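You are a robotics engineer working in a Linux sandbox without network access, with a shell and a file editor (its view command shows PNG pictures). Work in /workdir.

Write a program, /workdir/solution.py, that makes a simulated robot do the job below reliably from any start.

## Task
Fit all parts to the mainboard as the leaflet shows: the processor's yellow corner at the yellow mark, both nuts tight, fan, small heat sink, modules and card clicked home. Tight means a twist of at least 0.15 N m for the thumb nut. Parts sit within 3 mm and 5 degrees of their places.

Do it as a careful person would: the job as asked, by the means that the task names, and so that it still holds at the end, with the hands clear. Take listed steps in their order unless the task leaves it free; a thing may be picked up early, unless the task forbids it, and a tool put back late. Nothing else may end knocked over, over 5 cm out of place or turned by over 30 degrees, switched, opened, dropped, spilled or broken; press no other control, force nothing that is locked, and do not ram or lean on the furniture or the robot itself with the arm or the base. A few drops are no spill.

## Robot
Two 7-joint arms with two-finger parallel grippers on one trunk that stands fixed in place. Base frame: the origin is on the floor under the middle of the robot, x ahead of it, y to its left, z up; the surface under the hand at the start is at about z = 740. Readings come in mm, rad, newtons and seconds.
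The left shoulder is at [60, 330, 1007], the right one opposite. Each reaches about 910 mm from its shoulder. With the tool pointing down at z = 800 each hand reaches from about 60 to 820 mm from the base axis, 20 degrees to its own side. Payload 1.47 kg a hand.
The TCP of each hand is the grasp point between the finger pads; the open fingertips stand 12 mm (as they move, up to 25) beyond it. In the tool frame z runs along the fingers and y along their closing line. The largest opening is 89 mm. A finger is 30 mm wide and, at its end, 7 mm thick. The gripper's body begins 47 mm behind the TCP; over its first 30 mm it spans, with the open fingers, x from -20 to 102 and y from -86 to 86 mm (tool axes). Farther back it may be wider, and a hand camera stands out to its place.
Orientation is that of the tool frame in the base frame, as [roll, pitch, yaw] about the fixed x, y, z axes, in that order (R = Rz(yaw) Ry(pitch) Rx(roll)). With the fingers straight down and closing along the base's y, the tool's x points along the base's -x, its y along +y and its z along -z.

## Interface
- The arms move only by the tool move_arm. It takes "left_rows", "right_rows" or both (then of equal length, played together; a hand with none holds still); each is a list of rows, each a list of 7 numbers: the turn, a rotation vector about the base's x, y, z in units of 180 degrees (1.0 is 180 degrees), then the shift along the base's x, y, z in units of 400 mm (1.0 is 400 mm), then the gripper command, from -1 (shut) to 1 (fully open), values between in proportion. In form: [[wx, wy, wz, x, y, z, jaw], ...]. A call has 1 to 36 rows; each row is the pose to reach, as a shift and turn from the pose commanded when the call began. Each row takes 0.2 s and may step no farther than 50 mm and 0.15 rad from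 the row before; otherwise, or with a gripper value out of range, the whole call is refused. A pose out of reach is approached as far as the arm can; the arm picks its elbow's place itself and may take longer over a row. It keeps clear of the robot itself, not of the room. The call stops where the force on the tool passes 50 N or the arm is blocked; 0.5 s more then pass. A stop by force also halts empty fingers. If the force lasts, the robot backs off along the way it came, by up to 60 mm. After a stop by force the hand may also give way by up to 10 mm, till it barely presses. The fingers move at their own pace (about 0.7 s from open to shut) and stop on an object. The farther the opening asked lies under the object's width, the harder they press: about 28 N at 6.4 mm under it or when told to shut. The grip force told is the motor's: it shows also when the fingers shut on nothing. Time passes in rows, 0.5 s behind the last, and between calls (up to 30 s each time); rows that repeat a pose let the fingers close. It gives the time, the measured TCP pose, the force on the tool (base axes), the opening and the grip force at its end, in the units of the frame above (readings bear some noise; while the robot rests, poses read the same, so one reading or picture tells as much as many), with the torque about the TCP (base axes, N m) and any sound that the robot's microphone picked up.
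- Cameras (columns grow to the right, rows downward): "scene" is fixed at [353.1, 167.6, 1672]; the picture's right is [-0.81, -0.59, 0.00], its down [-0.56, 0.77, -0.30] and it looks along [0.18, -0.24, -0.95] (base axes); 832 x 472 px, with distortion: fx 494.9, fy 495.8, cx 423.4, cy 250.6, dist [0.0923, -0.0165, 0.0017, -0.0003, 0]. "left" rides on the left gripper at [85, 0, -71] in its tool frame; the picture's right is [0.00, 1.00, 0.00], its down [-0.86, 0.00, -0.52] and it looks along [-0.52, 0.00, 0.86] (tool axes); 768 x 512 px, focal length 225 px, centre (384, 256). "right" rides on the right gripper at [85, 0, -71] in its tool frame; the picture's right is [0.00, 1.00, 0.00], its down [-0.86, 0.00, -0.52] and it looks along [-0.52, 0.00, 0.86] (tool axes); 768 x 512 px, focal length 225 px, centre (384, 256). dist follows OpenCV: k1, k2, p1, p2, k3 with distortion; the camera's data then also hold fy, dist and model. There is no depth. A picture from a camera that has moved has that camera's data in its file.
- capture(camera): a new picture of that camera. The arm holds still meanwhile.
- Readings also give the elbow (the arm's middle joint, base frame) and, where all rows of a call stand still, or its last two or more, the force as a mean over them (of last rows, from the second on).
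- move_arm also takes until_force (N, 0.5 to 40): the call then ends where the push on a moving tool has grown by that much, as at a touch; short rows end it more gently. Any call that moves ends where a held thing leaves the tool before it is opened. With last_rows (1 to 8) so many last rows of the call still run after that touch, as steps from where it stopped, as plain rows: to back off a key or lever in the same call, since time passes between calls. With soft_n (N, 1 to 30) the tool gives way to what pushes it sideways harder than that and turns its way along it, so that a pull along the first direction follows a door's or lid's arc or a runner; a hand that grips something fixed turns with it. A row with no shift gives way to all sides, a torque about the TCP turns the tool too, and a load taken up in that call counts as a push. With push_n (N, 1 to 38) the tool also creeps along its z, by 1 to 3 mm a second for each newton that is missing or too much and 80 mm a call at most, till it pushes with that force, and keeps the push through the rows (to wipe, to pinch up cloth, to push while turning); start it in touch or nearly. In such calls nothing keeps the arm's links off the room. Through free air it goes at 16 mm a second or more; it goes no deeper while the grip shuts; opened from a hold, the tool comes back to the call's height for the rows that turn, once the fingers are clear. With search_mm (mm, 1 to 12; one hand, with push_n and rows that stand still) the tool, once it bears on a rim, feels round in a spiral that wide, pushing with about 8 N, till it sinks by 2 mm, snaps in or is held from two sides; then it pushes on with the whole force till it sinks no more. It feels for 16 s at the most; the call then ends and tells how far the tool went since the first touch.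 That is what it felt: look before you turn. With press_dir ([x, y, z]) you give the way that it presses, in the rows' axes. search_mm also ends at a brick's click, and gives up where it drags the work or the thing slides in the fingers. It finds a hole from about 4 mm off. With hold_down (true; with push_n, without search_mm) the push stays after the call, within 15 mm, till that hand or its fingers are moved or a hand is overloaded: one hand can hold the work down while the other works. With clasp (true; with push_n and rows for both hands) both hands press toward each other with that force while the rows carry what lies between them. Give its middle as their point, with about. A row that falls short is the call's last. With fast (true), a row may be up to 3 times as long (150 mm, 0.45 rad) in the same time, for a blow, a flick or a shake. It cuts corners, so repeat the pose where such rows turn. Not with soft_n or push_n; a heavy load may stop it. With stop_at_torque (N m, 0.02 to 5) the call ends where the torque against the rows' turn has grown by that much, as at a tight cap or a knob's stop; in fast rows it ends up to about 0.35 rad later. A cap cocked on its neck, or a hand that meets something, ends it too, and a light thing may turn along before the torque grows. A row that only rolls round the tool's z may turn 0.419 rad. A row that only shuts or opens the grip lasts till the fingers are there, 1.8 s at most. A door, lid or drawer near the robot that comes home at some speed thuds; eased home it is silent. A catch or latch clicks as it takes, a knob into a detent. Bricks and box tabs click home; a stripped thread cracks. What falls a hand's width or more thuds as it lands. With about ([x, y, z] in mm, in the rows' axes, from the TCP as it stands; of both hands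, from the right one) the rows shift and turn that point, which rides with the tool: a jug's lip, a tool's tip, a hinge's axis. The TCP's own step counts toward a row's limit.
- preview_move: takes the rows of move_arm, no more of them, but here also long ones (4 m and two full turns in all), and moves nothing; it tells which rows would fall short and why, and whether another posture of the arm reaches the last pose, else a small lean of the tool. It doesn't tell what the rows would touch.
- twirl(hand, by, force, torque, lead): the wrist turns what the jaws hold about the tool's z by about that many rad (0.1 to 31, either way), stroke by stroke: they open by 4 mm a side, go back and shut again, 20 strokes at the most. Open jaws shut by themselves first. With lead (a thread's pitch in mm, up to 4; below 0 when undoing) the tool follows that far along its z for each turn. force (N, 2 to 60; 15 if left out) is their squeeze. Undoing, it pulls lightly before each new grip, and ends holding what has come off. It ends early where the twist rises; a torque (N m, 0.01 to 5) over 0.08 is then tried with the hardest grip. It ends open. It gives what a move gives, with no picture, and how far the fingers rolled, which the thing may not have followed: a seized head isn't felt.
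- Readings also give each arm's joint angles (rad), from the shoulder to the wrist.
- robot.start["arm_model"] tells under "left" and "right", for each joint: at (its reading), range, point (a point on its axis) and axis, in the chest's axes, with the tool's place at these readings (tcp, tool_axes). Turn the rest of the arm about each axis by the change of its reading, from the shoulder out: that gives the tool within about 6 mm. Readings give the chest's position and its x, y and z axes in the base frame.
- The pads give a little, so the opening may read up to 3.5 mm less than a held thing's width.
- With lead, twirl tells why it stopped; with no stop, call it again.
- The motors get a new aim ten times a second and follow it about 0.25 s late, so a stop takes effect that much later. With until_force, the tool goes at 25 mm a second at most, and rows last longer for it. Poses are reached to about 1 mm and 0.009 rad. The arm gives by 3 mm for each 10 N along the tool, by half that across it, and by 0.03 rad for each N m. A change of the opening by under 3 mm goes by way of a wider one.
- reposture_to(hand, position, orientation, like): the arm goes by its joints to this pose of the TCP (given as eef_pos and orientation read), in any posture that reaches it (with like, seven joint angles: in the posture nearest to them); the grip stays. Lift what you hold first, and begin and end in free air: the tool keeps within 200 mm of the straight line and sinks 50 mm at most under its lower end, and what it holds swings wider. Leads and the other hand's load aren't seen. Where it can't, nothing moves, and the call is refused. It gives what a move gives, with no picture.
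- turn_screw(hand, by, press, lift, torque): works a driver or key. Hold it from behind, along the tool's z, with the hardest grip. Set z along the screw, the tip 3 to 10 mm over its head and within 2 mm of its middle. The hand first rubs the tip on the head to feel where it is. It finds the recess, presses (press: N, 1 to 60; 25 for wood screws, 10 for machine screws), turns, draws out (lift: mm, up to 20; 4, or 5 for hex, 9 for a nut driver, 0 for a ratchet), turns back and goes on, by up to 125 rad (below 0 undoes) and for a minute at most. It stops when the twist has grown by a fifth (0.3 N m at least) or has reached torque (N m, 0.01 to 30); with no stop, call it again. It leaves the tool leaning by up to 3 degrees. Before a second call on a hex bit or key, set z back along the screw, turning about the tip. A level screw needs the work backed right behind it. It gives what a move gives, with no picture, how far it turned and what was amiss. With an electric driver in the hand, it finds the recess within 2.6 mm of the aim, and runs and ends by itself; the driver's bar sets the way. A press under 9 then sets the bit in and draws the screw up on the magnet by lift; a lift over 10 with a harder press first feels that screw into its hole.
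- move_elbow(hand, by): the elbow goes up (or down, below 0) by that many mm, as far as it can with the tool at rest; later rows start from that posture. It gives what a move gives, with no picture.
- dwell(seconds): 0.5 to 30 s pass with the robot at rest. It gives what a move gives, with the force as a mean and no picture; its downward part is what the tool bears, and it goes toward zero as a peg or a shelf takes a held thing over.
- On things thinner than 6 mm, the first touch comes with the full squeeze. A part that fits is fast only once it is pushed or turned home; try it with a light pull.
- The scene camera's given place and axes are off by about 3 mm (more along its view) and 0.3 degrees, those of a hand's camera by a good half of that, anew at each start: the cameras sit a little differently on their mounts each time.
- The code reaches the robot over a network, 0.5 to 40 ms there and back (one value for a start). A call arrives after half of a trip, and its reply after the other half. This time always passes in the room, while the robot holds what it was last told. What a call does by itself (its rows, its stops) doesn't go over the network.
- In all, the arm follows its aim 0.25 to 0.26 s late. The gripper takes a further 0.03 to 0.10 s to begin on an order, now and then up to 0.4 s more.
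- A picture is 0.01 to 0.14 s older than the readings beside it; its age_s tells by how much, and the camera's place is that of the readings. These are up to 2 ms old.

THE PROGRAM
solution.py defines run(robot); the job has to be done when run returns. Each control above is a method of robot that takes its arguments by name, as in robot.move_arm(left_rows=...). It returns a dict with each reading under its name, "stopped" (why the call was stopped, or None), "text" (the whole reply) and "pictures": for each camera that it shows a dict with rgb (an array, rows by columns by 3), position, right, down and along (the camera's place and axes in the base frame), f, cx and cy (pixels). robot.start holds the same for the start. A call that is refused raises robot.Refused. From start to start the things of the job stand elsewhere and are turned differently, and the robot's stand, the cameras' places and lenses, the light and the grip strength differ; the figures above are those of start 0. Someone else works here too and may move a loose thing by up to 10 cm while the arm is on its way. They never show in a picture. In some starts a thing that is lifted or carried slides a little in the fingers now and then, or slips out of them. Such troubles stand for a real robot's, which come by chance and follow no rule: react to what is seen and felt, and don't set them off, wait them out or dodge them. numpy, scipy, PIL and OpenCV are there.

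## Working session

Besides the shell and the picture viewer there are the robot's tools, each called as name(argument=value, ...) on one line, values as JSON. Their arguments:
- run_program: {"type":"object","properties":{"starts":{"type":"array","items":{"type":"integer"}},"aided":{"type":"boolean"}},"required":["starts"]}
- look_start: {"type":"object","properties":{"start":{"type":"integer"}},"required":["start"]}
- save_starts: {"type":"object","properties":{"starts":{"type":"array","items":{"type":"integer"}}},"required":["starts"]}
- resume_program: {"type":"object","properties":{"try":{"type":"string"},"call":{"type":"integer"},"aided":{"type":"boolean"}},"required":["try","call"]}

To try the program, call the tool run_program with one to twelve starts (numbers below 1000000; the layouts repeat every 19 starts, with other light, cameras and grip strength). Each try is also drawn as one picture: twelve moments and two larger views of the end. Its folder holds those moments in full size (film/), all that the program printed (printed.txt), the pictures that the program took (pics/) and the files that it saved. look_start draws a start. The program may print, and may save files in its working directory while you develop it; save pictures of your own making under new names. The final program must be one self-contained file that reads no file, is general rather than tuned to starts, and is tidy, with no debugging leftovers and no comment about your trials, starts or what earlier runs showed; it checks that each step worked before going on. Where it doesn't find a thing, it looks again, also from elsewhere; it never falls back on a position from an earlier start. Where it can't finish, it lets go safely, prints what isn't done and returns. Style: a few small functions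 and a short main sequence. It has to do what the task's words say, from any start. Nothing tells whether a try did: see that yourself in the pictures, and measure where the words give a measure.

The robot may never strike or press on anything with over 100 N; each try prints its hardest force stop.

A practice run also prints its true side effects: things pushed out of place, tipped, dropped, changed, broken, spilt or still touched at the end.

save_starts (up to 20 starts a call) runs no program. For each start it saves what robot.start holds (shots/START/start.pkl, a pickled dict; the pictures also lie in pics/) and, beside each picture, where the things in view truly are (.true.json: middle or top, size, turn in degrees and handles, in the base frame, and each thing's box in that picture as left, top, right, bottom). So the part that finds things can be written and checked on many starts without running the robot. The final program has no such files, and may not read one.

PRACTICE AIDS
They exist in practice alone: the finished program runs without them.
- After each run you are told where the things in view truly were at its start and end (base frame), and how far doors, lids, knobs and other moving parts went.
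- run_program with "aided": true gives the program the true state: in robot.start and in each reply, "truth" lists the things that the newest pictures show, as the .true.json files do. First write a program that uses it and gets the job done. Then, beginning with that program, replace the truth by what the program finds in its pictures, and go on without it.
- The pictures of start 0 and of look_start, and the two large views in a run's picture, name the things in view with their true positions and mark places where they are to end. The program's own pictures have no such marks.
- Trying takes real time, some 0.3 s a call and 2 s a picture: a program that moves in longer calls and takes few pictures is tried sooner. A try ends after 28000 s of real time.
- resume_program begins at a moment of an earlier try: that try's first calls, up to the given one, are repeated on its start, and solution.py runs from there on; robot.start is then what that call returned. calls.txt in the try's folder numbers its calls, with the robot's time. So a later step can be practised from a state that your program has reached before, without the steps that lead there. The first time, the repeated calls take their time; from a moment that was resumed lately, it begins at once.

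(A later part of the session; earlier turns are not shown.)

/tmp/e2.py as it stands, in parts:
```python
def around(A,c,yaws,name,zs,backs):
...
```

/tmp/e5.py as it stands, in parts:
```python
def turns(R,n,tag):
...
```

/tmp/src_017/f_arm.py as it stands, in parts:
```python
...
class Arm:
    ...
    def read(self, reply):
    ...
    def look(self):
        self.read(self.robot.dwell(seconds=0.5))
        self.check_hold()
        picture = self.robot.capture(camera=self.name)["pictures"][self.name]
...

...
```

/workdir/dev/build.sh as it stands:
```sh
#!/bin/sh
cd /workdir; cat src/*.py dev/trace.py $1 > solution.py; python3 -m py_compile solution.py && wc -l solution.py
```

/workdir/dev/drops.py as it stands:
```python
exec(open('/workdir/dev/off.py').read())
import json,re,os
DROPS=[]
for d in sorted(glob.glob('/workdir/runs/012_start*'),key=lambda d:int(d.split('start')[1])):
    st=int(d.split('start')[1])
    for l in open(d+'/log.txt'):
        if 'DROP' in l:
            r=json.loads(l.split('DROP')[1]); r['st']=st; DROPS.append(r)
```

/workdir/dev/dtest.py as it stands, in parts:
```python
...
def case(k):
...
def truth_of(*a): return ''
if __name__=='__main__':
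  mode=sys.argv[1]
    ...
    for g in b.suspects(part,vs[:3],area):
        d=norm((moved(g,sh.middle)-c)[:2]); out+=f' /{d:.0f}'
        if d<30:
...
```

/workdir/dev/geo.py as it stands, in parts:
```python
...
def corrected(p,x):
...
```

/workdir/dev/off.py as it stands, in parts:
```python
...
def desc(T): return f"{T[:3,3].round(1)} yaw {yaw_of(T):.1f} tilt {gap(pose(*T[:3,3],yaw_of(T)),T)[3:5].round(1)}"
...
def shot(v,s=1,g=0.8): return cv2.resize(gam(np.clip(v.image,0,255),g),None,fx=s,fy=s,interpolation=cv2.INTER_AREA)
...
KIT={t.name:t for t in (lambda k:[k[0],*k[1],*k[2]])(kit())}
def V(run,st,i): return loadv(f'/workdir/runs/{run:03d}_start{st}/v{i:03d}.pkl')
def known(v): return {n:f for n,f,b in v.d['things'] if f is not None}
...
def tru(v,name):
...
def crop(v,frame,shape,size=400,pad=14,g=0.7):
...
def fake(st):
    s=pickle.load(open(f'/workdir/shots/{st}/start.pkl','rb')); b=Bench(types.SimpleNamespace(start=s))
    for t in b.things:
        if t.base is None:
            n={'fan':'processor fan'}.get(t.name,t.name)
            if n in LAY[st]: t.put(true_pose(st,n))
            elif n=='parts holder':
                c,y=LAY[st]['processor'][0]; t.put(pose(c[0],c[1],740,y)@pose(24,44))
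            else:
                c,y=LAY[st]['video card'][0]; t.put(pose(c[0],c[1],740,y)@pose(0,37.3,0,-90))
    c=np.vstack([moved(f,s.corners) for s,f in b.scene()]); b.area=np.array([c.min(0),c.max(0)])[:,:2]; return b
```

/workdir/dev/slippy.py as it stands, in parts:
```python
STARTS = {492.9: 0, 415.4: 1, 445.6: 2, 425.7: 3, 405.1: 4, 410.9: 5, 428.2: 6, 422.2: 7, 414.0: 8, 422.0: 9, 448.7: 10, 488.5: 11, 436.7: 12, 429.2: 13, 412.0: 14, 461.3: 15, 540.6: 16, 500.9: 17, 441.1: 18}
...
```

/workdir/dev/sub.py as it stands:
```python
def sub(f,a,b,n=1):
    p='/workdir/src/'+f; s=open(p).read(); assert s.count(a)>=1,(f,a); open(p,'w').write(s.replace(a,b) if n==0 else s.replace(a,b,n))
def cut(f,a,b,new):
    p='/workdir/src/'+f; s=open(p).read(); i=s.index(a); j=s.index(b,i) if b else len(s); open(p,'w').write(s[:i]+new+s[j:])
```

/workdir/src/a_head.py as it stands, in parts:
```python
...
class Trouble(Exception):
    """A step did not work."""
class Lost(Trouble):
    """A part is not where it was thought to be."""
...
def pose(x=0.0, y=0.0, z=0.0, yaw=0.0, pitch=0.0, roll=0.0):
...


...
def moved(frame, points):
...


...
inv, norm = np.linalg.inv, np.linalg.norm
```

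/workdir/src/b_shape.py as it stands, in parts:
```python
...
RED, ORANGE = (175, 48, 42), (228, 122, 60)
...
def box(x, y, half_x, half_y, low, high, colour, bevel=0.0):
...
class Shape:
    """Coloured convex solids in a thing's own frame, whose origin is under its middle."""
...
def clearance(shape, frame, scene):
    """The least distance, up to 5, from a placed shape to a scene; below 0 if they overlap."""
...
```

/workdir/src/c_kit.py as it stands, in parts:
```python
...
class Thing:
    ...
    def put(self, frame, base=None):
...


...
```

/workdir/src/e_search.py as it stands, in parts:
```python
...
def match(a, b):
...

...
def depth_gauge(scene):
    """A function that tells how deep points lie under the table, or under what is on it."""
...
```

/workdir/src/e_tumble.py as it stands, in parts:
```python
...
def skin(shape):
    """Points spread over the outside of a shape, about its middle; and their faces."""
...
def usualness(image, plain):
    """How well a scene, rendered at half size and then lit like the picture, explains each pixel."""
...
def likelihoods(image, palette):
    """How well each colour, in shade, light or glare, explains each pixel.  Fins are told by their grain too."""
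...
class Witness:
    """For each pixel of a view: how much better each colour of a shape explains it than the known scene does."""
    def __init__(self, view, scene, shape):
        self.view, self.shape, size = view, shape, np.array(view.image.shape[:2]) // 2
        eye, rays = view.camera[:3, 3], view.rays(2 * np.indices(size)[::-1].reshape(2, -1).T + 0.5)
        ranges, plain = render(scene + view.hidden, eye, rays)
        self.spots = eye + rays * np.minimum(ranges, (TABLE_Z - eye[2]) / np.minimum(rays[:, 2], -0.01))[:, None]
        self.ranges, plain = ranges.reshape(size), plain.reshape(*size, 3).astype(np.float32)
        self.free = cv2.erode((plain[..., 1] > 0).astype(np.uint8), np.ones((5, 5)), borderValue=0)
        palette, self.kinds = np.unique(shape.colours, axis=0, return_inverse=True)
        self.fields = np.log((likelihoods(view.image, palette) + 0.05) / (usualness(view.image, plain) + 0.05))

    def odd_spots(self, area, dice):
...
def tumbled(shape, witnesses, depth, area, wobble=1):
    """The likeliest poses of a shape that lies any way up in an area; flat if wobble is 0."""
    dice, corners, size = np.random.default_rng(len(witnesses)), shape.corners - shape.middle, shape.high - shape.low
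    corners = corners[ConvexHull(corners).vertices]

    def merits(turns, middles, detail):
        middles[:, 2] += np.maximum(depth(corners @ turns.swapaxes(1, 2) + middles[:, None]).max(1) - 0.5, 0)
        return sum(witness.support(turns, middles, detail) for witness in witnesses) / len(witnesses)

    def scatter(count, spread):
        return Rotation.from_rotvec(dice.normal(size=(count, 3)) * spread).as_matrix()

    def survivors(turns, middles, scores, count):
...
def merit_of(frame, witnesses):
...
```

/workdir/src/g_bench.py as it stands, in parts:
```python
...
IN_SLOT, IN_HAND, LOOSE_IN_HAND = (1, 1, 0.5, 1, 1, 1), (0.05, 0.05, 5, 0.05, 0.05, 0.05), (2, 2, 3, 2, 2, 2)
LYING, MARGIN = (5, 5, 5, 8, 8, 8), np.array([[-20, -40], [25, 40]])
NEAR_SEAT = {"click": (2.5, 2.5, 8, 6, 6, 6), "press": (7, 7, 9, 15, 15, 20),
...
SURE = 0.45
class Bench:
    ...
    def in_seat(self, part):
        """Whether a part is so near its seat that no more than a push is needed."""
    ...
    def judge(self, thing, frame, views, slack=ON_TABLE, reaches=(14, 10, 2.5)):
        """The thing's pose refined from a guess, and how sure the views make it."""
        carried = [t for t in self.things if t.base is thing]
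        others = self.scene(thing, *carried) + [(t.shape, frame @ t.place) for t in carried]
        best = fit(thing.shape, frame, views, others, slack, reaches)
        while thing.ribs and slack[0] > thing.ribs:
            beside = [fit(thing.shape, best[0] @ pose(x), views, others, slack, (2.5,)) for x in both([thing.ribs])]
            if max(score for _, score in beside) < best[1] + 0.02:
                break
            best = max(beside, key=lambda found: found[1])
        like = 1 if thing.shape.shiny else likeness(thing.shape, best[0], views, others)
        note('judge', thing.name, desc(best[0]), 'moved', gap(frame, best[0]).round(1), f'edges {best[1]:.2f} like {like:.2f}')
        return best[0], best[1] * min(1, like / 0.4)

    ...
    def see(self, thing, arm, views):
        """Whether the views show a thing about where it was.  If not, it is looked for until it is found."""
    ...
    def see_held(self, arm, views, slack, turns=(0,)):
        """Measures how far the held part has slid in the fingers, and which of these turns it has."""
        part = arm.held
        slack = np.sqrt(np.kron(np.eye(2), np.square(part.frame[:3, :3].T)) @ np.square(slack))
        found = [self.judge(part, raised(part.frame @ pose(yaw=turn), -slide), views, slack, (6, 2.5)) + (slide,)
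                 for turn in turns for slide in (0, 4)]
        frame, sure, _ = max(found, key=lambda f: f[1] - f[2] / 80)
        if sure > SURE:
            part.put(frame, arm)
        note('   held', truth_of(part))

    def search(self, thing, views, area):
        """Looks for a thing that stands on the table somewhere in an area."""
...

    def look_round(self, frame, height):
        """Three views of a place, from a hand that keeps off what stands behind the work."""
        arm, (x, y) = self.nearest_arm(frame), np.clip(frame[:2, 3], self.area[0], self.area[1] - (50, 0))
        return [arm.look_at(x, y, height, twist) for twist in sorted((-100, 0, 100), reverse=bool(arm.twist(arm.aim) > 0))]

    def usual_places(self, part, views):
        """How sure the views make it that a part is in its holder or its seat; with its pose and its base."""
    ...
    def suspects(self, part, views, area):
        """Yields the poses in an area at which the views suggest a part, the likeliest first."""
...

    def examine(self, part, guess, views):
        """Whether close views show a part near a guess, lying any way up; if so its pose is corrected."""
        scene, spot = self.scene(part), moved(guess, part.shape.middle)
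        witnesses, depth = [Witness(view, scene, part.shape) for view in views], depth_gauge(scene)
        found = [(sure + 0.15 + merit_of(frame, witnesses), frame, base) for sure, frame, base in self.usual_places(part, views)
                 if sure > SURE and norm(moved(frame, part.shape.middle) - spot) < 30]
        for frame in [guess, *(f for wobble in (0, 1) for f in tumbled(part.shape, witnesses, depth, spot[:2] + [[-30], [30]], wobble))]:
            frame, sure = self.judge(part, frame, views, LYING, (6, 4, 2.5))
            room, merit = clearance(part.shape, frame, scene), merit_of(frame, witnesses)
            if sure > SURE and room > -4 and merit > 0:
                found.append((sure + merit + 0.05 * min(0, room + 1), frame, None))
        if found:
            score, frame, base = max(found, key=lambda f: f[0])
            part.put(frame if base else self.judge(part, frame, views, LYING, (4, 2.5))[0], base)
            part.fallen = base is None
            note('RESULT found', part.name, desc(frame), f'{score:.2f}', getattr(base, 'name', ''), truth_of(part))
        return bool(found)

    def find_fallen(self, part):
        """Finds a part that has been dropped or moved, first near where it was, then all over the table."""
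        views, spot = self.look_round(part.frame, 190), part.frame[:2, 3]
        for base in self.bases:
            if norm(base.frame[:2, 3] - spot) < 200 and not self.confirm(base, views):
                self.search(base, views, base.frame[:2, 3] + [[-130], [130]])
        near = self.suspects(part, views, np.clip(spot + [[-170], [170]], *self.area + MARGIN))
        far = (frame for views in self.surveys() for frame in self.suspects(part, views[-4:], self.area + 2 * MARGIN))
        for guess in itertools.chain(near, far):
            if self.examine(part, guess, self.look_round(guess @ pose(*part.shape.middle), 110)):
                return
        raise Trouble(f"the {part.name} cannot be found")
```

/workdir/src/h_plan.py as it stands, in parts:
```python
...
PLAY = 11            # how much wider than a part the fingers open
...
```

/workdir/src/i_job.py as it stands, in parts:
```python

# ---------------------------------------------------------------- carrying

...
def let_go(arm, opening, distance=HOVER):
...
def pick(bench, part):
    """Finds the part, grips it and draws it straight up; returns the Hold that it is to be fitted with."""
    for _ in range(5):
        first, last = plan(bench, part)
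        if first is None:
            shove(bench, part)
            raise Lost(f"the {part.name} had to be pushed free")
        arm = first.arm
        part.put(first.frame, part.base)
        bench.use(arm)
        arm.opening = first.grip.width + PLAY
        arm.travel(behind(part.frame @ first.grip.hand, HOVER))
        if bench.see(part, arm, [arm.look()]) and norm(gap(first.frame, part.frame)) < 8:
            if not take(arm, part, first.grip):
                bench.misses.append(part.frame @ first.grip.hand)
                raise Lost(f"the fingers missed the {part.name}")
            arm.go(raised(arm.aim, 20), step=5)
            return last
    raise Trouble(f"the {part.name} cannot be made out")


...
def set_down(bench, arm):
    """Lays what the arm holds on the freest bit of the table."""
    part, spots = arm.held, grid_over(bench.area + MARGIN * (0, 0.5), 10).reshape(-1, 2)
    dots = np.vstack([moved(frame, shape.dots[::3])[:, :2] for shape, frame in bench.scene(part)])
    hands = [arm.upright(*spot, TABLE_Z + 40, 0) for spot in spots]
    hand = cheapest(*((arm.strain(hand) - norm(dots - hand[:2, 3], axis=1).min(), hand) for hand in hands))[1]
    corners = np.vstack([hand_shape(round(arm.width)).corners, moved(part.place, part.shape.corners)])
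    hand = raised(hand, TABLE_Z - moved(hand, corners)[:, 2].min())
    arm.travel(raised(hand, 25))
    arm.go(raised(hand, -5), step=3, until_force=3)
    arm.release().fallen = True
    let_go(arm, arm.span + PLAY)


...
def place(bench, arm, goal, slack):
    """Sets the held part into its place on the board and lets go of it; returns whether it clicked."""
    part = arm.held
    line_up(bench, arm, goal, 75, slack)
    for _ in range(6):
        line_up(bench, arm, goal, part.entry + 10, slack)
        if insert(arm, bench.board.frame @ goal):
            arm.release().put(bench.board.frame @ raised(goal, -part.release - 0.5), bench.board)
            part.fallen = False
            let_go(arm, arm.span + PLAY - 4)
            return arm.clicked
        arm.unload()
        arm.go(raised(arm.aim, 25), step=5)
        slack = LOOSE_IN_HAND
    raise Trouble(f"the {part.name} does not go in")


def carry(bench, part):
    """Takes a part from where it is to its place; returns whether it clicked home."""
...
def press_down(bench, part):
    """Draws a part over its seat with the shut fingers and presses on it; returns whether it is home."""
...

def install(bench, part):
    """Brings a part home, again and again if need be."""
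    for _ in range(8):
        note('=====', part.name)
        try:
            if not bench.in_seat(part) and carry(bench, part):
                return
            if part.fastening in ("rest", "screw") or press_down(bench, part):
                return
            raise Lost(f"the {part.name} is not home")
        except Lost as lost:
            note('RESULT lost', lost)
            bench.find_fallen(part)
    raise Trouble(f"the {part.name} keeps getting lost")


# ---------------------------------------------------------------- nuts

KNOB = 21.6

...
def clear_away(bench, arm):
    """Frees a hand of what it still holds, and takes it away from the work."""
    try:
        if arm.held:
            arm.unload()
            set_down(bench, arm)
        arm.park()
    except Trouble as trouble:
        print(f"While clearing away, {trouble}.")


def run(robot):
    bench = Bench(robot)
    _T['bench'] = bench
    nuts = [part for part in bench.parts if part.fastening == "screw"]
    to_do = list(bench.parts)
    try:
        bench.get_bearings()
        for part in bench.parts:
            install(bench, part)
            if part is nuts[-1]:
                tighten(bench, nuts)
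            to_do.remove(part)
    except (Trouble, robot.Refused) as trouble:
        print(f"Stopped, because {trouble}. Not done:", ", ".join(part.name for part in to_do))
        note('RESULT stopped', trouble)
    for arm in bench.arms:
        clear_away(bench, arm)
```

```bash
cd /workdir; export OMP_NUM_THREADS=1; python3 - <<'E'
exec(open('/workdir/dev/sub.py').read())
sub('e_tumble.py','''        middles[:, 2] += np.maximum(depth(corners @ turns.swapaxes(1, 2) + middles[:, None]).max(1) - 0.5, 0)
''','''        sunk = depth(corners @ turns.swapaxes(1, 2) + middles[:, None]).max(1)
        middles[:, 2] += sunk - np.clip(sunk, -0.5 - 2.5 * wobble, 0.5)
''')
sub('e_tumble.py','''        self.fields = np.log((likelihoods(view.image, palette) + 0.05) / (usualness(view.image, plain) + 0.05))
''','''        likely, usual = likelihoods(view.image, palette) + 0.05, usualness(view.image, plain) + 0.05
        self.fields = np.log(likely / usual)
        if shape.shiny:
            self.fields = np.maximum(self.fields, np.minimum(self.fields + 0.7, 0))
            self.fields -= 1.5 * cv2.blur(np.maximum(self.fields[0], 0), (81, 81))
''')
sub('g_bench.py','''        carried = [t for t in self.things if t.base is thing]
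''','''        slack = np.sqrt(np.kron(np.eye(2), np.square(frame[:3, :3].T)) @ np.square(slack))
        carried = [t for t in self.things if t.base is thing]
''')
sub('g_bench.py','''        slack = np.sqrt(np.kron(np.eye(2), np.square(part.frame[:3, :3].T)) @ np.square(slack))
''','')
cut('g_bench.py','    def examine(','    def find_fallen(','''    def examine(self, part, guess, views):
        """Whether close views show a part near a guess, lying any way up; if so its pose is corrected."""
        scene, spot = self.scene(part), moved(guess, part.shape.middle)
        witnesses, depth = [Witness(view, scene, part.shape) for view in views], depth_gauge(scene)
        found = [(sure + 0.15 + merit_of(frame, witnesses), frame, base) for sure, frame, base in self.usual_places(part, views)
                 if sure > SURE and norm(moved(frame, part.shape.middle) - spot) < 30]
        for wobble, slack in enumerate((FLAT, TILTED)):
            for frame in [*tumbled(part.shape, witnesses, depth, spot[:2] + [[-30], [30]], wobble), guess][:-1 + wobble or None]:
                frame, sure = self.judge(part, frame, views, slack, (6, 4, 2.5, 2.5))
                room, merit = clearance(part.shape, frame, scene), merit_of(frame, witnesses)
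                if sure > SURE and room > -4 and merit > 0 and depth(moved(frame, part.shape.dots)).max() > -6:
                    found.append((sure + merit + 0.05 * min(0, room + 1) - 0.08 * wobble, frame, None))
        if found:
            score, frame, base = max(found, key=lambda f: f[0])
            part.put(frame, base)
            part.fallen = base is None
            note('RESULT found', part.name, desc(frame), f'{score:.2f}', getattr(base, 'name', ''), truth_of(part))
        return bool(found)

''')
sub('g_bench.py','LYING, MARGIN = (5, 5, 5, 8, 8, 8), np','FLAT, TILTED = (5, 5, 0.5, 0.1, 0.1, 8), (5, 5, 5, 8, 8, 8)\nMARGIN = np')
sub('g_bench.py',"[*tumbled(part.shape, witnesses, depth, spot[:2] + [[-30], [30]], wobble), guess][:-1 + wobble or None]","[*tumbled(part.shape, witnesses, depth, spot[:2] + [[-30], [30]], wobble)] + [guess] * wobble")
E
cat > dev/replay.py <<'E'
"""replay.py RUN STARTS NAME far|close [nth,...]: runs the finder again on the view triples of a run."""
exec(open('/workdir/dev/off.py').read())
import re
def truth_of(*a): return ''
def triples(run,st):
    L=open(f'/workdir/runs/{run:03d}_start{st}/log.txt').read().split('\n'); looks=[]; out=[]; name=None
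    for i,l in enumerate(L):
        m=re.search(r'look v(\d+)',l)
        if m: looks.append(int(m[1]))
        m=re.match(r'  judge (.*?) \[',l)
        if m and (m[1] in KIT) and isinstance(KIT[m[1]],Part):
            if len(looks)==3 and looks[0]>11: out.append((m[1],looks))
            looks=[]
        elif re.search(r'RESULT|=====|plan ',l): looks=[]
    return out
def setup(run,st,name,ids):
    vs=[V(run,st,i) for i in ids]; b=fake(st%19); T={t.name:t for t in b.things}
    for n,f in known(V(run,st,11)).items(): T[n].put(f,T[n].base)
    c=np.vstack([moved(f,s.corners) for s,f in b.scene()]); b.area=np.array([c.min(0),c.max(0)])[:,:2]
    for n,f in known(vs[0]).items(): T[n].put(f,T[n].base)
    part=T[name]; key=name.replace('first ','').replace('second ','')
    ts=[t for v in vs for t in tru(v,key) if t['name'] in (key,'processor '+key)]
    others=[moved(t.frame,t.shape.middle) for t in b.parts if t is not part and t.shape is part.shape]
    ts=[t for t in ts if all(norm(o-t['centre'])>8 for o in others)]
    return b,part,vs,(ts[0] if ts else None)
if __name__=='__main__':
  run=int(sys.argv[1]); mode=sys.argv[4]; only=set(map(int,sys.argv[5].split(','))) if len(sys.argv)>5 else None
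  for st in map(int,sys.argv[2].split(',')):
    for name,ids in triples(run,st):
        if sys.argv[3] not in name or only and ids[0] not in only: continue
        b,part,vs,t=setup(run,st,name,ids); far=vs[0].hand[2,3]>900; spot=vs[1].hand[:2,3]; t0=time.time()
        if far!=(mode=='far'): continue
        c=np.array(t['centre']) if t else np.zeros(3); out=f"{st} v{ids[0]} {name[-9:]} {c} d{norm(c[:2]-spot):.0f}"
        def note(*a):
            global out
            if a[0]=='RESULT found': out+=f' -> {a[3]} {a[4]}'
        if far:
            for g in b.suspects(part,vs,np.clip(spot+[[-170],[170]],*b.area+MARGIN)):
                d=norm((moved(g,part.shape.middle)-c)[:2]); out+=f' /{d:.0f}'
                if d<25: break
            else: out+=' MISS'
        elif b.examine(part,pose(*spot,750)@pose(*-part.shape.middle),vs):
            f=part.frame; out+=f' err {(moved(f,part.shape.middle)-c).round(1)} t{np.degrees(np.arccos(np.clip(f[2,2],-1,1))):.0f}'
        else: out+=' none'
        print(out,f'{time.time()-t0:.0f}s',flush=True)
E
(python3 dev/replay.py 18 120,121,122,123,124 cell far >/tmp/o1.txt 2>&1 & python3 dev/replay.py 18 125,126,127 cell far > /tmp/o2.txt 2>&1; wait); cat /tmp/o1.txt /tmp/o2.txt
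```

```text
120 v27 lock cell [439.  98. 742.] d210 /277 /250 /264 MISS 31s
120 v34 lock cell [439.  98. 742.] d299 /220 /277 /318 /295 MISS 26s
120 v41 lock cell [439.  98. 742.] d258 /219 /276 /261 /248 MISS 33s
120 v50 lock cell [439.  98. 742.] d294 /219 /276 /314 /321 MISS 29s
121 v27 lock cell [ 497. -196.  758.] d0 /1 0s
121 v34 lock cell [ 498. -197.  758.] d233 /0 0s
122 v37 lock cell [691.  76. 809.] d76 /76 /0 14s
122 v44 lock cell [478.  24. 742.] d34 /1 13s
122 v51 lock cell [478.  24. 742.] d22 /1 17s
122 v58 lock cell [478.  24. 742.] d22 /0 16s
123 v28 lock cell [617. -13. 765.] d123 /122 /151 /237 /5 25s
123 v35 lock cell [617. -13. 765.] d133 /122 /232 /229 /219 MISS 24s
123 v45 lock cell [617. -13. 765.] d179 /123 /230 /219 /269 MISS 23s
123 v55 lock cell [617. -13. 765.] d179 /123 /3 11s
123 v65 lock cell [617. -13. 765.] d133 /122 /2 10s
124 v28 lock cell [650. 129. 766.] d0 /0 1s
125 v27 lock cell [651. -15. 762.] d16 /2 13s
125 v34 lock cell [645. -26. 757.] d13 /0 15s
126 v27 lock cell [ 508. -162.  758.] d2 /1 0s
126 v34 lock cell [694.  58. 742.] d71 /1 18s
126 v41 lock cell [701.  49. 742.] d11 /0 13s
126 v51 lock cell [701.  49. 742.] d95 /1 14s
126 v58 lock cell [709.  42. 742.] d11 /1 14s
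126 v65 lock cell [709.  42. 742.] d84 /85 /0 13s
126 v72 lock cell [694.  44. 742.] d12 /0 11s
126 v79 lock cell [694.  44. 742.] d88 /0 15s
126 v86 lock cell [693.  27. 742.] d17 /1 15s
126 v96 lock cell [693.  27. 742.] d30 /0 14s
126 v103 lock cell [693.  27. 742.] d72 /72 /1 15s
127 v27 lock cell [ 620. -146.  742.] d174 /174 /0 10s
127 v34 lock cell [ 620. -146.  742.] d6 /174 /1 13s
127 v44 lock cell [ 620. -146.  742.] d7 /174 /1 11s
```

```bash
cd /workdir; export OMP_NUM_THREADS=1; (timeout 570 python3 dev/replay.py 18 120,121,122,123,124 cell close >/tmp/o1.txt 2>&1 & timeout 570 python3 dev/replay.py 18 125,126,127 cell close > /tmp/o2.txt 2>&1; wait); cat /tmp/o1.txt /tmp/o2.txt | sed 's/lock cell//; s/  */ /g'
```

```text
120 v30 [439. 98. 742.] d280 -> 0.41 err [248.4 -72.9 17.2] t122 33s
120 v37 [439. 98. 742.] d221 none 33s
120 v44 [439. 98. 742.] d142 none 34s
120 v47 [439. 98. 742.] d267 -> 0.35 err [246.4 -84.9 11.9] t68 45s
120 v53 [439. 98. 742.] d220 none 32s
120 v56 [439. 98. 742.] d316 none 36s
121 v30 [ 497. -196. 758.] d0 -> 1.12 parts holder err [ 0.6 -0.2 0. ] t90 32s
121 v37 [ 498. -197. 758.] d1 -> 1.10 parts holder err [ 0.2 0.5 -0.1] t90 37s
122 v40 [691. 76. 809.] d1 -> 0.76 err [-0.2 -0.1 0.3] t3 44s
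122 v47 [478. 24. 742.] d22 -> 0.67 err [-0.9 -0.2 -1.1] t180 30s
122 v54 [478. 24. 742.] d23 -> 0.75 err [-0.8 -0.4 -1.1] t180 29s
122 v61 [478. 24. 742.] d23 -> 0.75 err [-0.9 -0.4 -1.1] t180 31s
123 v31 [617. -13. 765.] d134 -> 0.52 err [276.1 38.3 -22.9] t180 30s
123 v38 [617. -13. 765.] d122 -> 0.43 err [ 95.8 89.8 -21.8] t98 29s
123 v41 [617. -13. 765.] d179 -> 0.91 err [ 234.3 -117.3 -12.6] t48 28s
123 v48 [617. -13. 765.] d122 none 30s
125 v30 [651. -15. 762.] d1 -> 0.74 err [-0.3 -0.3 -0.4] t28 34s
125 v37 [645. -26. 757.] d1 -> 1.43 err [-0.4 0.4 -0.1] t180 29s
126 v30 [ 508. -162. 758.] d1 -> 1.08 parts holder err [ 0.4 -0.8 -0. ] t90 36s
126 v37 [694. 58. 742.] d3 -> 0.80 err [0. 0.3 0. ] t180 32s
126 v44 [701. 49. 742.] d27 -> 0.79 err [-0.2 -1.1 -0.8] t180 30s
126 v47 [701. 49. 742.] d103 none 36s
126 v54 [701. 49. 742.] d5 -> 0.76 err [-0.3 -0.5 -0.6] t180 30s
126 v61 [709. 42. 742.] d92 -> 0.94 err [-0.1 -0.1 -0.5] t180 36s
126 v68 [709. 42. 742.] d1 -> 0.77 err [ 0.1 -0.6 -1.4] t166 29s
126 v75 [694. 44. 742.] d99 -> 1.01 err [-0.6 0.6 -0.2] t180 43s
126 v82 [694. 44. 742.] d0 -> 0.82 err [ 0.3 0. -0.3] t180 30s
126 v89 [693. 27. 742.] d24 -> 0.60 err [-0. -0.8 -0.9] t180 30s
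126 v92 [693. 27. 742.] d53 -> 0.74 err [212.8 22.3 4. ] t131 29s
126 v99 [693. 27. 742.] d86 -> 1.07 err [-0.2 0.3 -0.8] t180 29s
126 v106 [693. 27. 742.] d2 -> 0.77 err [ 0. -0.2 -0.5] t180 27s
127 v30 [ 620. -146. 742.] d2 -> 0.82 err [-0.1 0.4 -1.2] t180 27s
127 v37 [ 620. -146. 742.] d173 none 29s
```

```bash
cd /workdir; export OMP_NUM_THREADS=1; cat > /tmp/a.py <<'E'
exec(open('/workdir/dev/off.py').read())
rows=[]
for st,i,c in ((123,41,(851.3,-130.3,752.4)),(126,92,(905.8,49.3,746))):
    vs=[V(18,st,i+k) for k in range(3)]
    B=Shape([box(0,0,30,30,-1,1,RED)])
    rows.append(np.hstack([crop(v,pose(*c),B,260,2,0.8) for v in vs]+[cv2.resize(shot(vs[1]),(390,260))]))
Image.fromarray(np.vstack(rows).astype(np.uint8)).save('/tmp/a.png')
E
python3 /tmp/a.py
```

```text
(no output)
```

View /tmp/a.png

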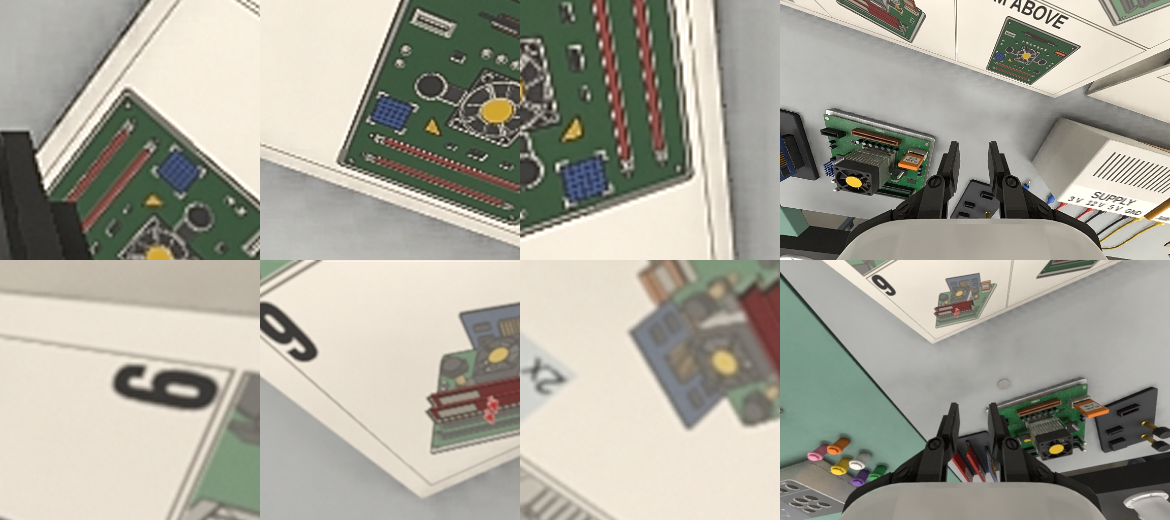

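```bash
cd /workdir; export OMP_NUM_THREADS=1; python3 - <<'E'
exec(open('/workdir/dev/sub.py').read())
sub('e_tumble.py','''        sunk = depth(''','''        middles[:, :2] = np.clip(middles[:, :2], *area)
        sunk = depth(''')
sub('g_bench.py','''        for wobble, slack in enumerate((FLAT, TILTED)):
            for frame in [*tumbled(part.shape, witnesses, depth, spot[:2] + [[-30], [30]], wobble)] + [guess] * wobble:''','''        for wobble, slack in enumerate((FLAT, TILTED)):
            for frame in [*tumbled(part.shape, witnesses, depth, self.around(spot, 35), wobble)] + [guess] * wobble:''')
sub('g_bench.py','''                if sure > SURE and room > -4 and merit > 0 and depth(moved(frame, part.shape.dots)).max() > -6:
                    found.append((sure + merit + 0.05 * min(0, room + 1) - 0.08 * wobble, frame, None))
''','''                score = sure + merit + 0.05 * min(0, room + 1) - 0.08 * wobble
                if min(sure, score) > SURE and room > -4 and merit > 0 and depth(moved(frame, part.shape.dots)).max() > -6:
                    found.append((score, frame, None))
''')
sub('g_bench.py','''    def look_round(''','''    def around(self, spot, distance):
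        """The corners of the part of the work area that is near a spot."""
        return np.clip(spot[:2] + [[-distance], [distance]], *self.area + MARGIN)

    def look_round(''')
sub('g_bench.py','np.clip(spot + [[-170], [170]], *self.area + MARGIN))','self.around(spot, 190))')
sub('g_bench.py','self.area + 2 * MARGIN','self.area + MARGIN')
sub('g_bench.py','[[-20, -40], [25, 40]]','[[-40, -70], [15, 70]]')
sub('i_job.py','bench.area + MARGIN * (0, 0.5)','bench.area')
sub('i_job.py','''    for _ in range(5):
        first, last = plan''','''    for attempt in range(5):
        first, last = plan''')
sub('i_job.py','''        if bench.see(part, arm, [arm.look()]) and norm(''','''        found_often = part.fallen and attempt > 1
        if (found_often or bench.see(part, arm, [arm.look()])) and norm(''')
E
sed -i 's/np.clip(spot+\[\[-170\],\[170\]\],\*b.area+MARGIN)/b.around(spot,190)/' dev/replay.py; cp /tmp/o.txt /tmp/o_old.txt; cp -r /tmp/dt /tmp/dt_old; nohup dev/drun.sh gc >/dev/null 2>&1 &
sleep 570; cat /tmp/o1.txt /tmp/o2.txt | wc -l
```

```text
24
```

```bash
cd /workdir; sleep 575; cat /tmp/o1.txt /tmp/o2.txt | wc -l
```

```text
50
```

```bash
cd /workdir; sleep 575; cat /tmp/o1.txt /tmp/o2.txt | wc -l
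```

```text
75
```

```bash
cd /workdir; sleep 100; cat /tmp/o1.txt /tmp/o2.txt | python3 -c "
import sys,re
n=0
for l in sys.stdin:
    l=re.sub(' +',' ',l.strip()); m=re.search(r'err ([\d.]+) t(\d+)',l); t=re.search(r' t(\d+) ',l); n+=1
    if not m or float(m[1])>3.6 or l.count('/')>1 or ('cell' not in l and abs(int(m[2])-int(t[1]))>6): print(l)
print(n)"
```

```text
0 lock cell t90 /69 /1 0.97 err 0.6 t0 47s
12 processor t13 /140 /1 0.88 err 0.5 t13 49s
23 thumb nut t22 /203 /1 0.67 err 0.6 t22 46s
39 lock cell t90 /0 0.96 err 5.5 t48 45s
40 fan t0 /2 1.25 err 0.4 t180 45s
50 lock cell t74 /232 /287 /1 0.64 err 0.6 t90 60s
62 lock cell t19 /126 /4 0.62 err 1.2 t90 51s
80
```

```bash
cd /workdir; python3 -c "
from PIL import Image; import numpy as np
Image.fromarray(np.vstack([np.array(Image.open(f'/tmp/dt/{k}.png')) for k in (40,77)])).save('/tmp/a.png')"; cat /tmp/o1.txt /tmp/o2.txt | grep fan | sed 's/  */ /g'; grep -h DROP runs/012_start*/log.txt | grep fan | grep -o '"truth.*' | cut -c1-170
```

```text
3 fan t19 /0 1.21 err 0.6 t20 44s
15 fan t0 /1 1.49 err 0.5 t0 39s
25 fan t0 /1 1.50 err 0.4 t0 42s
31 fan t0 /5 1.05 err 0.4 t0 50s
40 fan t0 /2 1.25 err 0.4 t180 45s
64 fan t1 /2 1.16 err 0.4 t0 51s
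77 fan t17 /0 1.06 err 0.4 t17 54s
"truth": {"name": "processor fan", "centre": [625.0, 89.0, 755.0], "size": [50.0, 50.0, 15.0], "yaw": -124.0, "tilt": 19, "foot_top_z": [740.0, 770.0]}}
"truth": {"name": "processor fan", "centre": [659.0, 107.0, 774.0], "size": [50.0, 50.0, 15.0], "yaw": 79.0, "tilt": 1, "foot_top_z": [766.0, 782.0]}}
"truth": {"name": "processor fan", "centre": [613.0, 15.0, 773.0], "size": [50.0, 50.0, 15.0], "yaw": -116.0, "tilt": 17, "foot_top_z": [755.0, 790.0]}}
"truth": {"name": "processor fan", "centre": [699.0, 59.0, 747.0], "size": [50.0, 50.0, 15.0], "yaw": -153.0, "tilt": 0, "foot_top_z": [740.0, 755.0]}}
"truth": {"name": "processor fan", "centre": [615.0, 142.0, 747.0], "size": [50.0, 50.0, 15.0], "yaw": 114.0, "tilt": 0, "foot_top_z": [740.0, 755.0]}}
"truth": {"name": "processor fan", "centre": [653.0, 34.0, 774.0], "size": [50.0, 50.0, 15.0], "yaw": 153.0, "tilt": 0, "foot_top_z": [766.0, 781.0]}}
"truth": {"name": "processor fan", "centre": [664.0, 84.0, 765.0], "size": [50.0, 50.0, 15.0], "yaw": 26.0, "tilt": 0, "foot_top_z": [758.0, 773.0]}}
```

View /tmp/a.png

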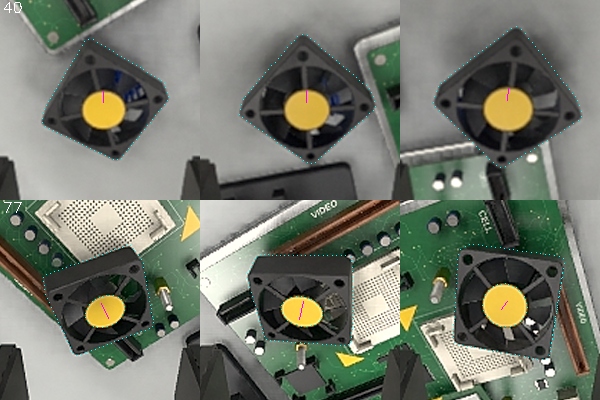

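```bash
cd /workdir; export OMP_NUM_THREADS=1; cat > /tmp/a.py <<'E'
import sys; sys.argv=['x']; __name__='m'
exec(open('/workdir/dev/dtest.py').read())
r,b,part,vs,c=case(40); sh=part.shape
sc=b.scene(part); ws=[Witness(v,sc,sh) for v in vs[3:]]; d=depth_gauge(sc)
print([(t.name,desc(t.frame)) for t in b.things if t.known and norm(t.frame[:2,3]-c[:2])<60])
for w in (0,1):
    for f in tumbled(sh,ws,d,b.around(c,35),w):
        g,s=b.judge(part,f,vs[3:],(FLAT,TILTED)[w],(6,4,2.5,2.5)); print(w,desc(f),f'{s:.2f} {merit_of(f,ws):.2f} {merit_of(g,ws):.2f} {clearance(sh,g,sc):.1f}')
E
python3 /tmp/a.py
```

```text
[('small heat sink', '[657.7  88.2 740. ] yaw 14.9 tilt [-0. -0.]')]
0 [663.4  80.7 756. ] yaw 36.4 tilt [0. 0.] 0.92 0.42 0.48 -0.4
0 [663.2  80.6 756. ] yaw 125.0 tilt [0. 0.] 0.92 0.42 0.48 -0.4
0 [664.1  80.8 755.4] yaw -143.2 tilt [0. 0.] 0.91 0.42 0.48 -0.4
0 [663.4  80.7 771.1] yaw -143.6 tilt [  0. 180.] 0.88 0.33 0.38 -0.6
0 [663.4  80.7 771.1] yaw 36.4 tilt [  0. 180.] 0.88 0.33 0.37 -0.6
0 [663.4  80.7 756. ] yaw -143.6 tilt [0. 0.] 0.92 0.42 0.48 -0.4
0 [663.4  80.7 756. ] yaw 36.4 tilt [0. 0.] 0.92 0.42 0.48 -0.4
0 [663.4  80.7 756. ] yaw 126.4 tilt [0. 0.] 0.92 0.42 0.48 -0.4
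0 [663.4  80.7 756. ] yaw -53.6 tilt [0. 0.] 0.92 0.41 0.48 -0.4
0 [663.4  80.7 771.1] yaw -53.6 tilt [   0. -180.] 0.88 0.33 0.37 -0.6
0 [663.4  80.7 771.1] yaw 126.4 tilt [   0. -180.] 0.88 0.33 0.37 -0.6
1 [664.5  83.9 754. ] yaw -149.9 tilt [-4.   4.6] 0.91 0.45 0.48 -0.5
1 [665.3  84.1 753.6] yaw 120.4 tilt [-6.1 -1.2] 0.91 0.44 0.48 -0.5
1 [664.6  84.  753.5] yaw -60.3 tilt [6.7 0.4] 0.91 0.44 0.48 -0.5
1 [664.   82.4 769. ] yaw 30.1 tilt [  0.2 175.3] 0.88 0.36 0.37 -0.7
1 [664.   82.4 769. ] yaw -149.9 tilt [  -0.2 -175.3] 0.88 0.36 0.38 -0.7
1 [664.5  83.9 754. ] yaw 30.1 tilt [ 4.  -4.6] 0.91 0.44 0.48 -0.5
1 [664.5  83.9 754. ] yaw -149.9 tilt [-4.   4.6] 0.91 0.45 0.48 -0.5
1 [664.5  83.9 754. ] yaw -60.2 tilt [4.6 4. ] 0.91 0.44 0.48 -0.5
1 [664.5  83.9 754. ] yaw 119.8 tilt [-4.6 -4. ] 0.91 0.44 0.48 -0.5
1 [664.   82.4 769. ] yaw 119.8 tilt [ -0.2 175.8] 0.88 0.36 0.37 -0.7
1 [664.   82.4 769. ] yaw -60.2 tilt [   0.2 -175.8] 0.88 0.36 0.37 -0.7
```

```bash
cd /workdir; export OMP_NUM_THREADS=1; cat > /tmp/a.py <<'E'
import sys; sys.argv=['x']; __name__='m'
exec(open('/workdir/dev/dtest.py').read())
r,b,part,vs,c=case(40); sh=part.shape
ab=np.array([r['a'],r['b']]); area=np.clip([ab.min(0)-130,ab.max(0)+130],*(b.area+MARGIN))
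g=next(b.suspects(part,vs[:3],area)); print(desc(g))
def note(*a): print(*a)
b.examine(part,g,vs[3:])
E
python3 /tmp/a.py | cut -c1-150 | sed 's/moved.*edges/edges/' | awk 'NR<8 || NR>22'; grep -n '"name": "small heat sink"' runs/012_start6/log.txt | cut -c1-250
```

```text
[661.7  86.6 746.2] yaw -153.2 tilt [-9.  -4.5]
judge fan [606.1 -36.1 791.6] yaw -90.6 tilt [ 0.1 -0.1] edges 0.11 like 0.14
judge fan [663.8  83.6 757.6] yaw 26.4 tilt [-0.  0.] edges 0.92 like 0.75
judge fan [663.8  83.6 757.6] yaw 116.4 tilt [0. 0.] edges 0.92 like 0.75
judge fan [663.8  83.6 757.5] yaw -153.5 tilt [ 0. -0.] edges 0.91 like 0.75
judge fan [663.8  83.6 772.5] yaw -153.6 tilt [   0. -180.] edges 0.87 like 0.62
judge fan [663.8  83.6 772.5] yaw 26.4 tilt [ -0. 180.] edges 0.87 like 0.62
judge fan [663.8  83.7 772.5] yaw 116.5 tilt [   0.  -179.4] edges 0.88 like 0.62
judge fan [663.8  83.7 772.5] yaw -63.5 tilt [ -0.  179.4] edges 0.88 like 0.62
judge fan [663.8  83.6 757.6] yaw -153.5 tilt [ 0.2 -0.2] edges 0.91 like 0.75
RESULT found fan [663.8  83.6 772.5] yaw -153.6 tilt [   0. -180.] 1.25  
288:  DROP {"name": "small heat sink", "a": [742.0133222839687, 28.02627221396516], "b": [611.390442022941, 36.74142413142842], "first": 62, "last": 67, "truth": {"name": "small heat sink", "centre": [741.0, 28.0, 749.0], "size": [26.0, 26.0, 18.0], 
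```

```bash
cd /workdir; export OMP_NUM_THREADS=1; python3 - <<'E'
exec(open('/workdir/dev/sub.py').read())
sub('e_tumble.py','''    corners = corners[ConvexHull(corners).vertices]
''','''    corners = np.vstack([corners[ConvexHull(corners).vertices], skin(shape)[0][:40]])
''')
cut('g_bench.py','                score = sure + merit + 0.05','                    found.append((score','''                score = sure + merit + 0.05 * min(0, room + 1) - 0.08 * wobble
                borne = depth(moved(frame, skin(part.shape)[0][:1000] + part.shape.middle)).max() > -7
                if min(sure, score) > SURE and room > -4 and merit > 0 and borne:
''')
cut('i_job.py','def install(','# ------','''def install(bench, part):
    """Brings a part home, again and again if need be."""
    for _ in range(12):
        note('=====', part.name)
        try:
            if not bench.in_seat(part):
                if carry(bench, part):
                    return
            elif part.fastening in ("rest", "screw") or press_down(bench, part):
                return
            else:
                raise Lost(f"the {part.name} is not home")
        except Lost as lost:
            note('RESULT lost', lost)
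            bench.find_fallen(part)
    raise Trouble(f"the {part.name} keeps getting lost")


''')
sub('i_job.py','''            let_go(arm, arm.span + PLAY - 4)
''','''            let_go(arm, arm.span + PLAY - 4)
            if part.fastening == "rest":
                bench.see(part, arm, [arm.look()])
''')
sub('i_job.py','''    except Trouble as trouble:
        print(f"While''','''    except (Trouble, arm.robot.Refused) as trouble:
        print(f"While''')
sub('i_job.py','''    for arm in bench.arms:
        clear_away(bench, arm)
''','''    finally:
        for arm in bench.arms:
            clear_away(bench, arm)
''')
E
python3 dev/dtest.py gc 40 & python3 dev/dtest.py gc 39; wait; grep -n 'def place' -A22 src/i_job.py | head -30
```

```text
39 lock cell t90  /1 0.96  err 5.8 t132  37s
40 fan       t0   /1 1.39  err 0.4 t0  38s
182:def place(bench, arm, goal, slack):
183-    """Sets the held part into its place on the board and lets go of it; returns whether it clicked."""
184-    part = arm.held
185-    line_up(bench, arm, goal, 75, slack)
186-    for _ in range(6):
187-        line_up(bench, arm, goal, part.entry + 10, slack)
188-        if insert(arm, bench.board.frame @ goal):
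189-            arm.release().put(bench.board.frame @ raised(goal, -part.release - 0.5), bench.board)
190-            part.fallen = False
191-            let_go(arm, arm.span + PLAY - 4)
192-            if part.fastening == "rest":
193-                bench.see(part, arm, [arm.look()])
194-            return arm.clicked
195-        arm.unload()
196-        arm.go(raised(arm.aim, 25), step=5)
197-        slack = LOOSE_IN_HAND
198-    raise Trouble(f"the {part.name} does not go in")
199-
200-
201-def carry(bench, part):
202-    """Takes a part from where it is to its place; returns whether it clicked home."""
203-    hold = pick(bench, part)
204-    if hold is None:
```

```bash
cd /workdir; dev/build.sh
```

```text
1640 solution.py
```

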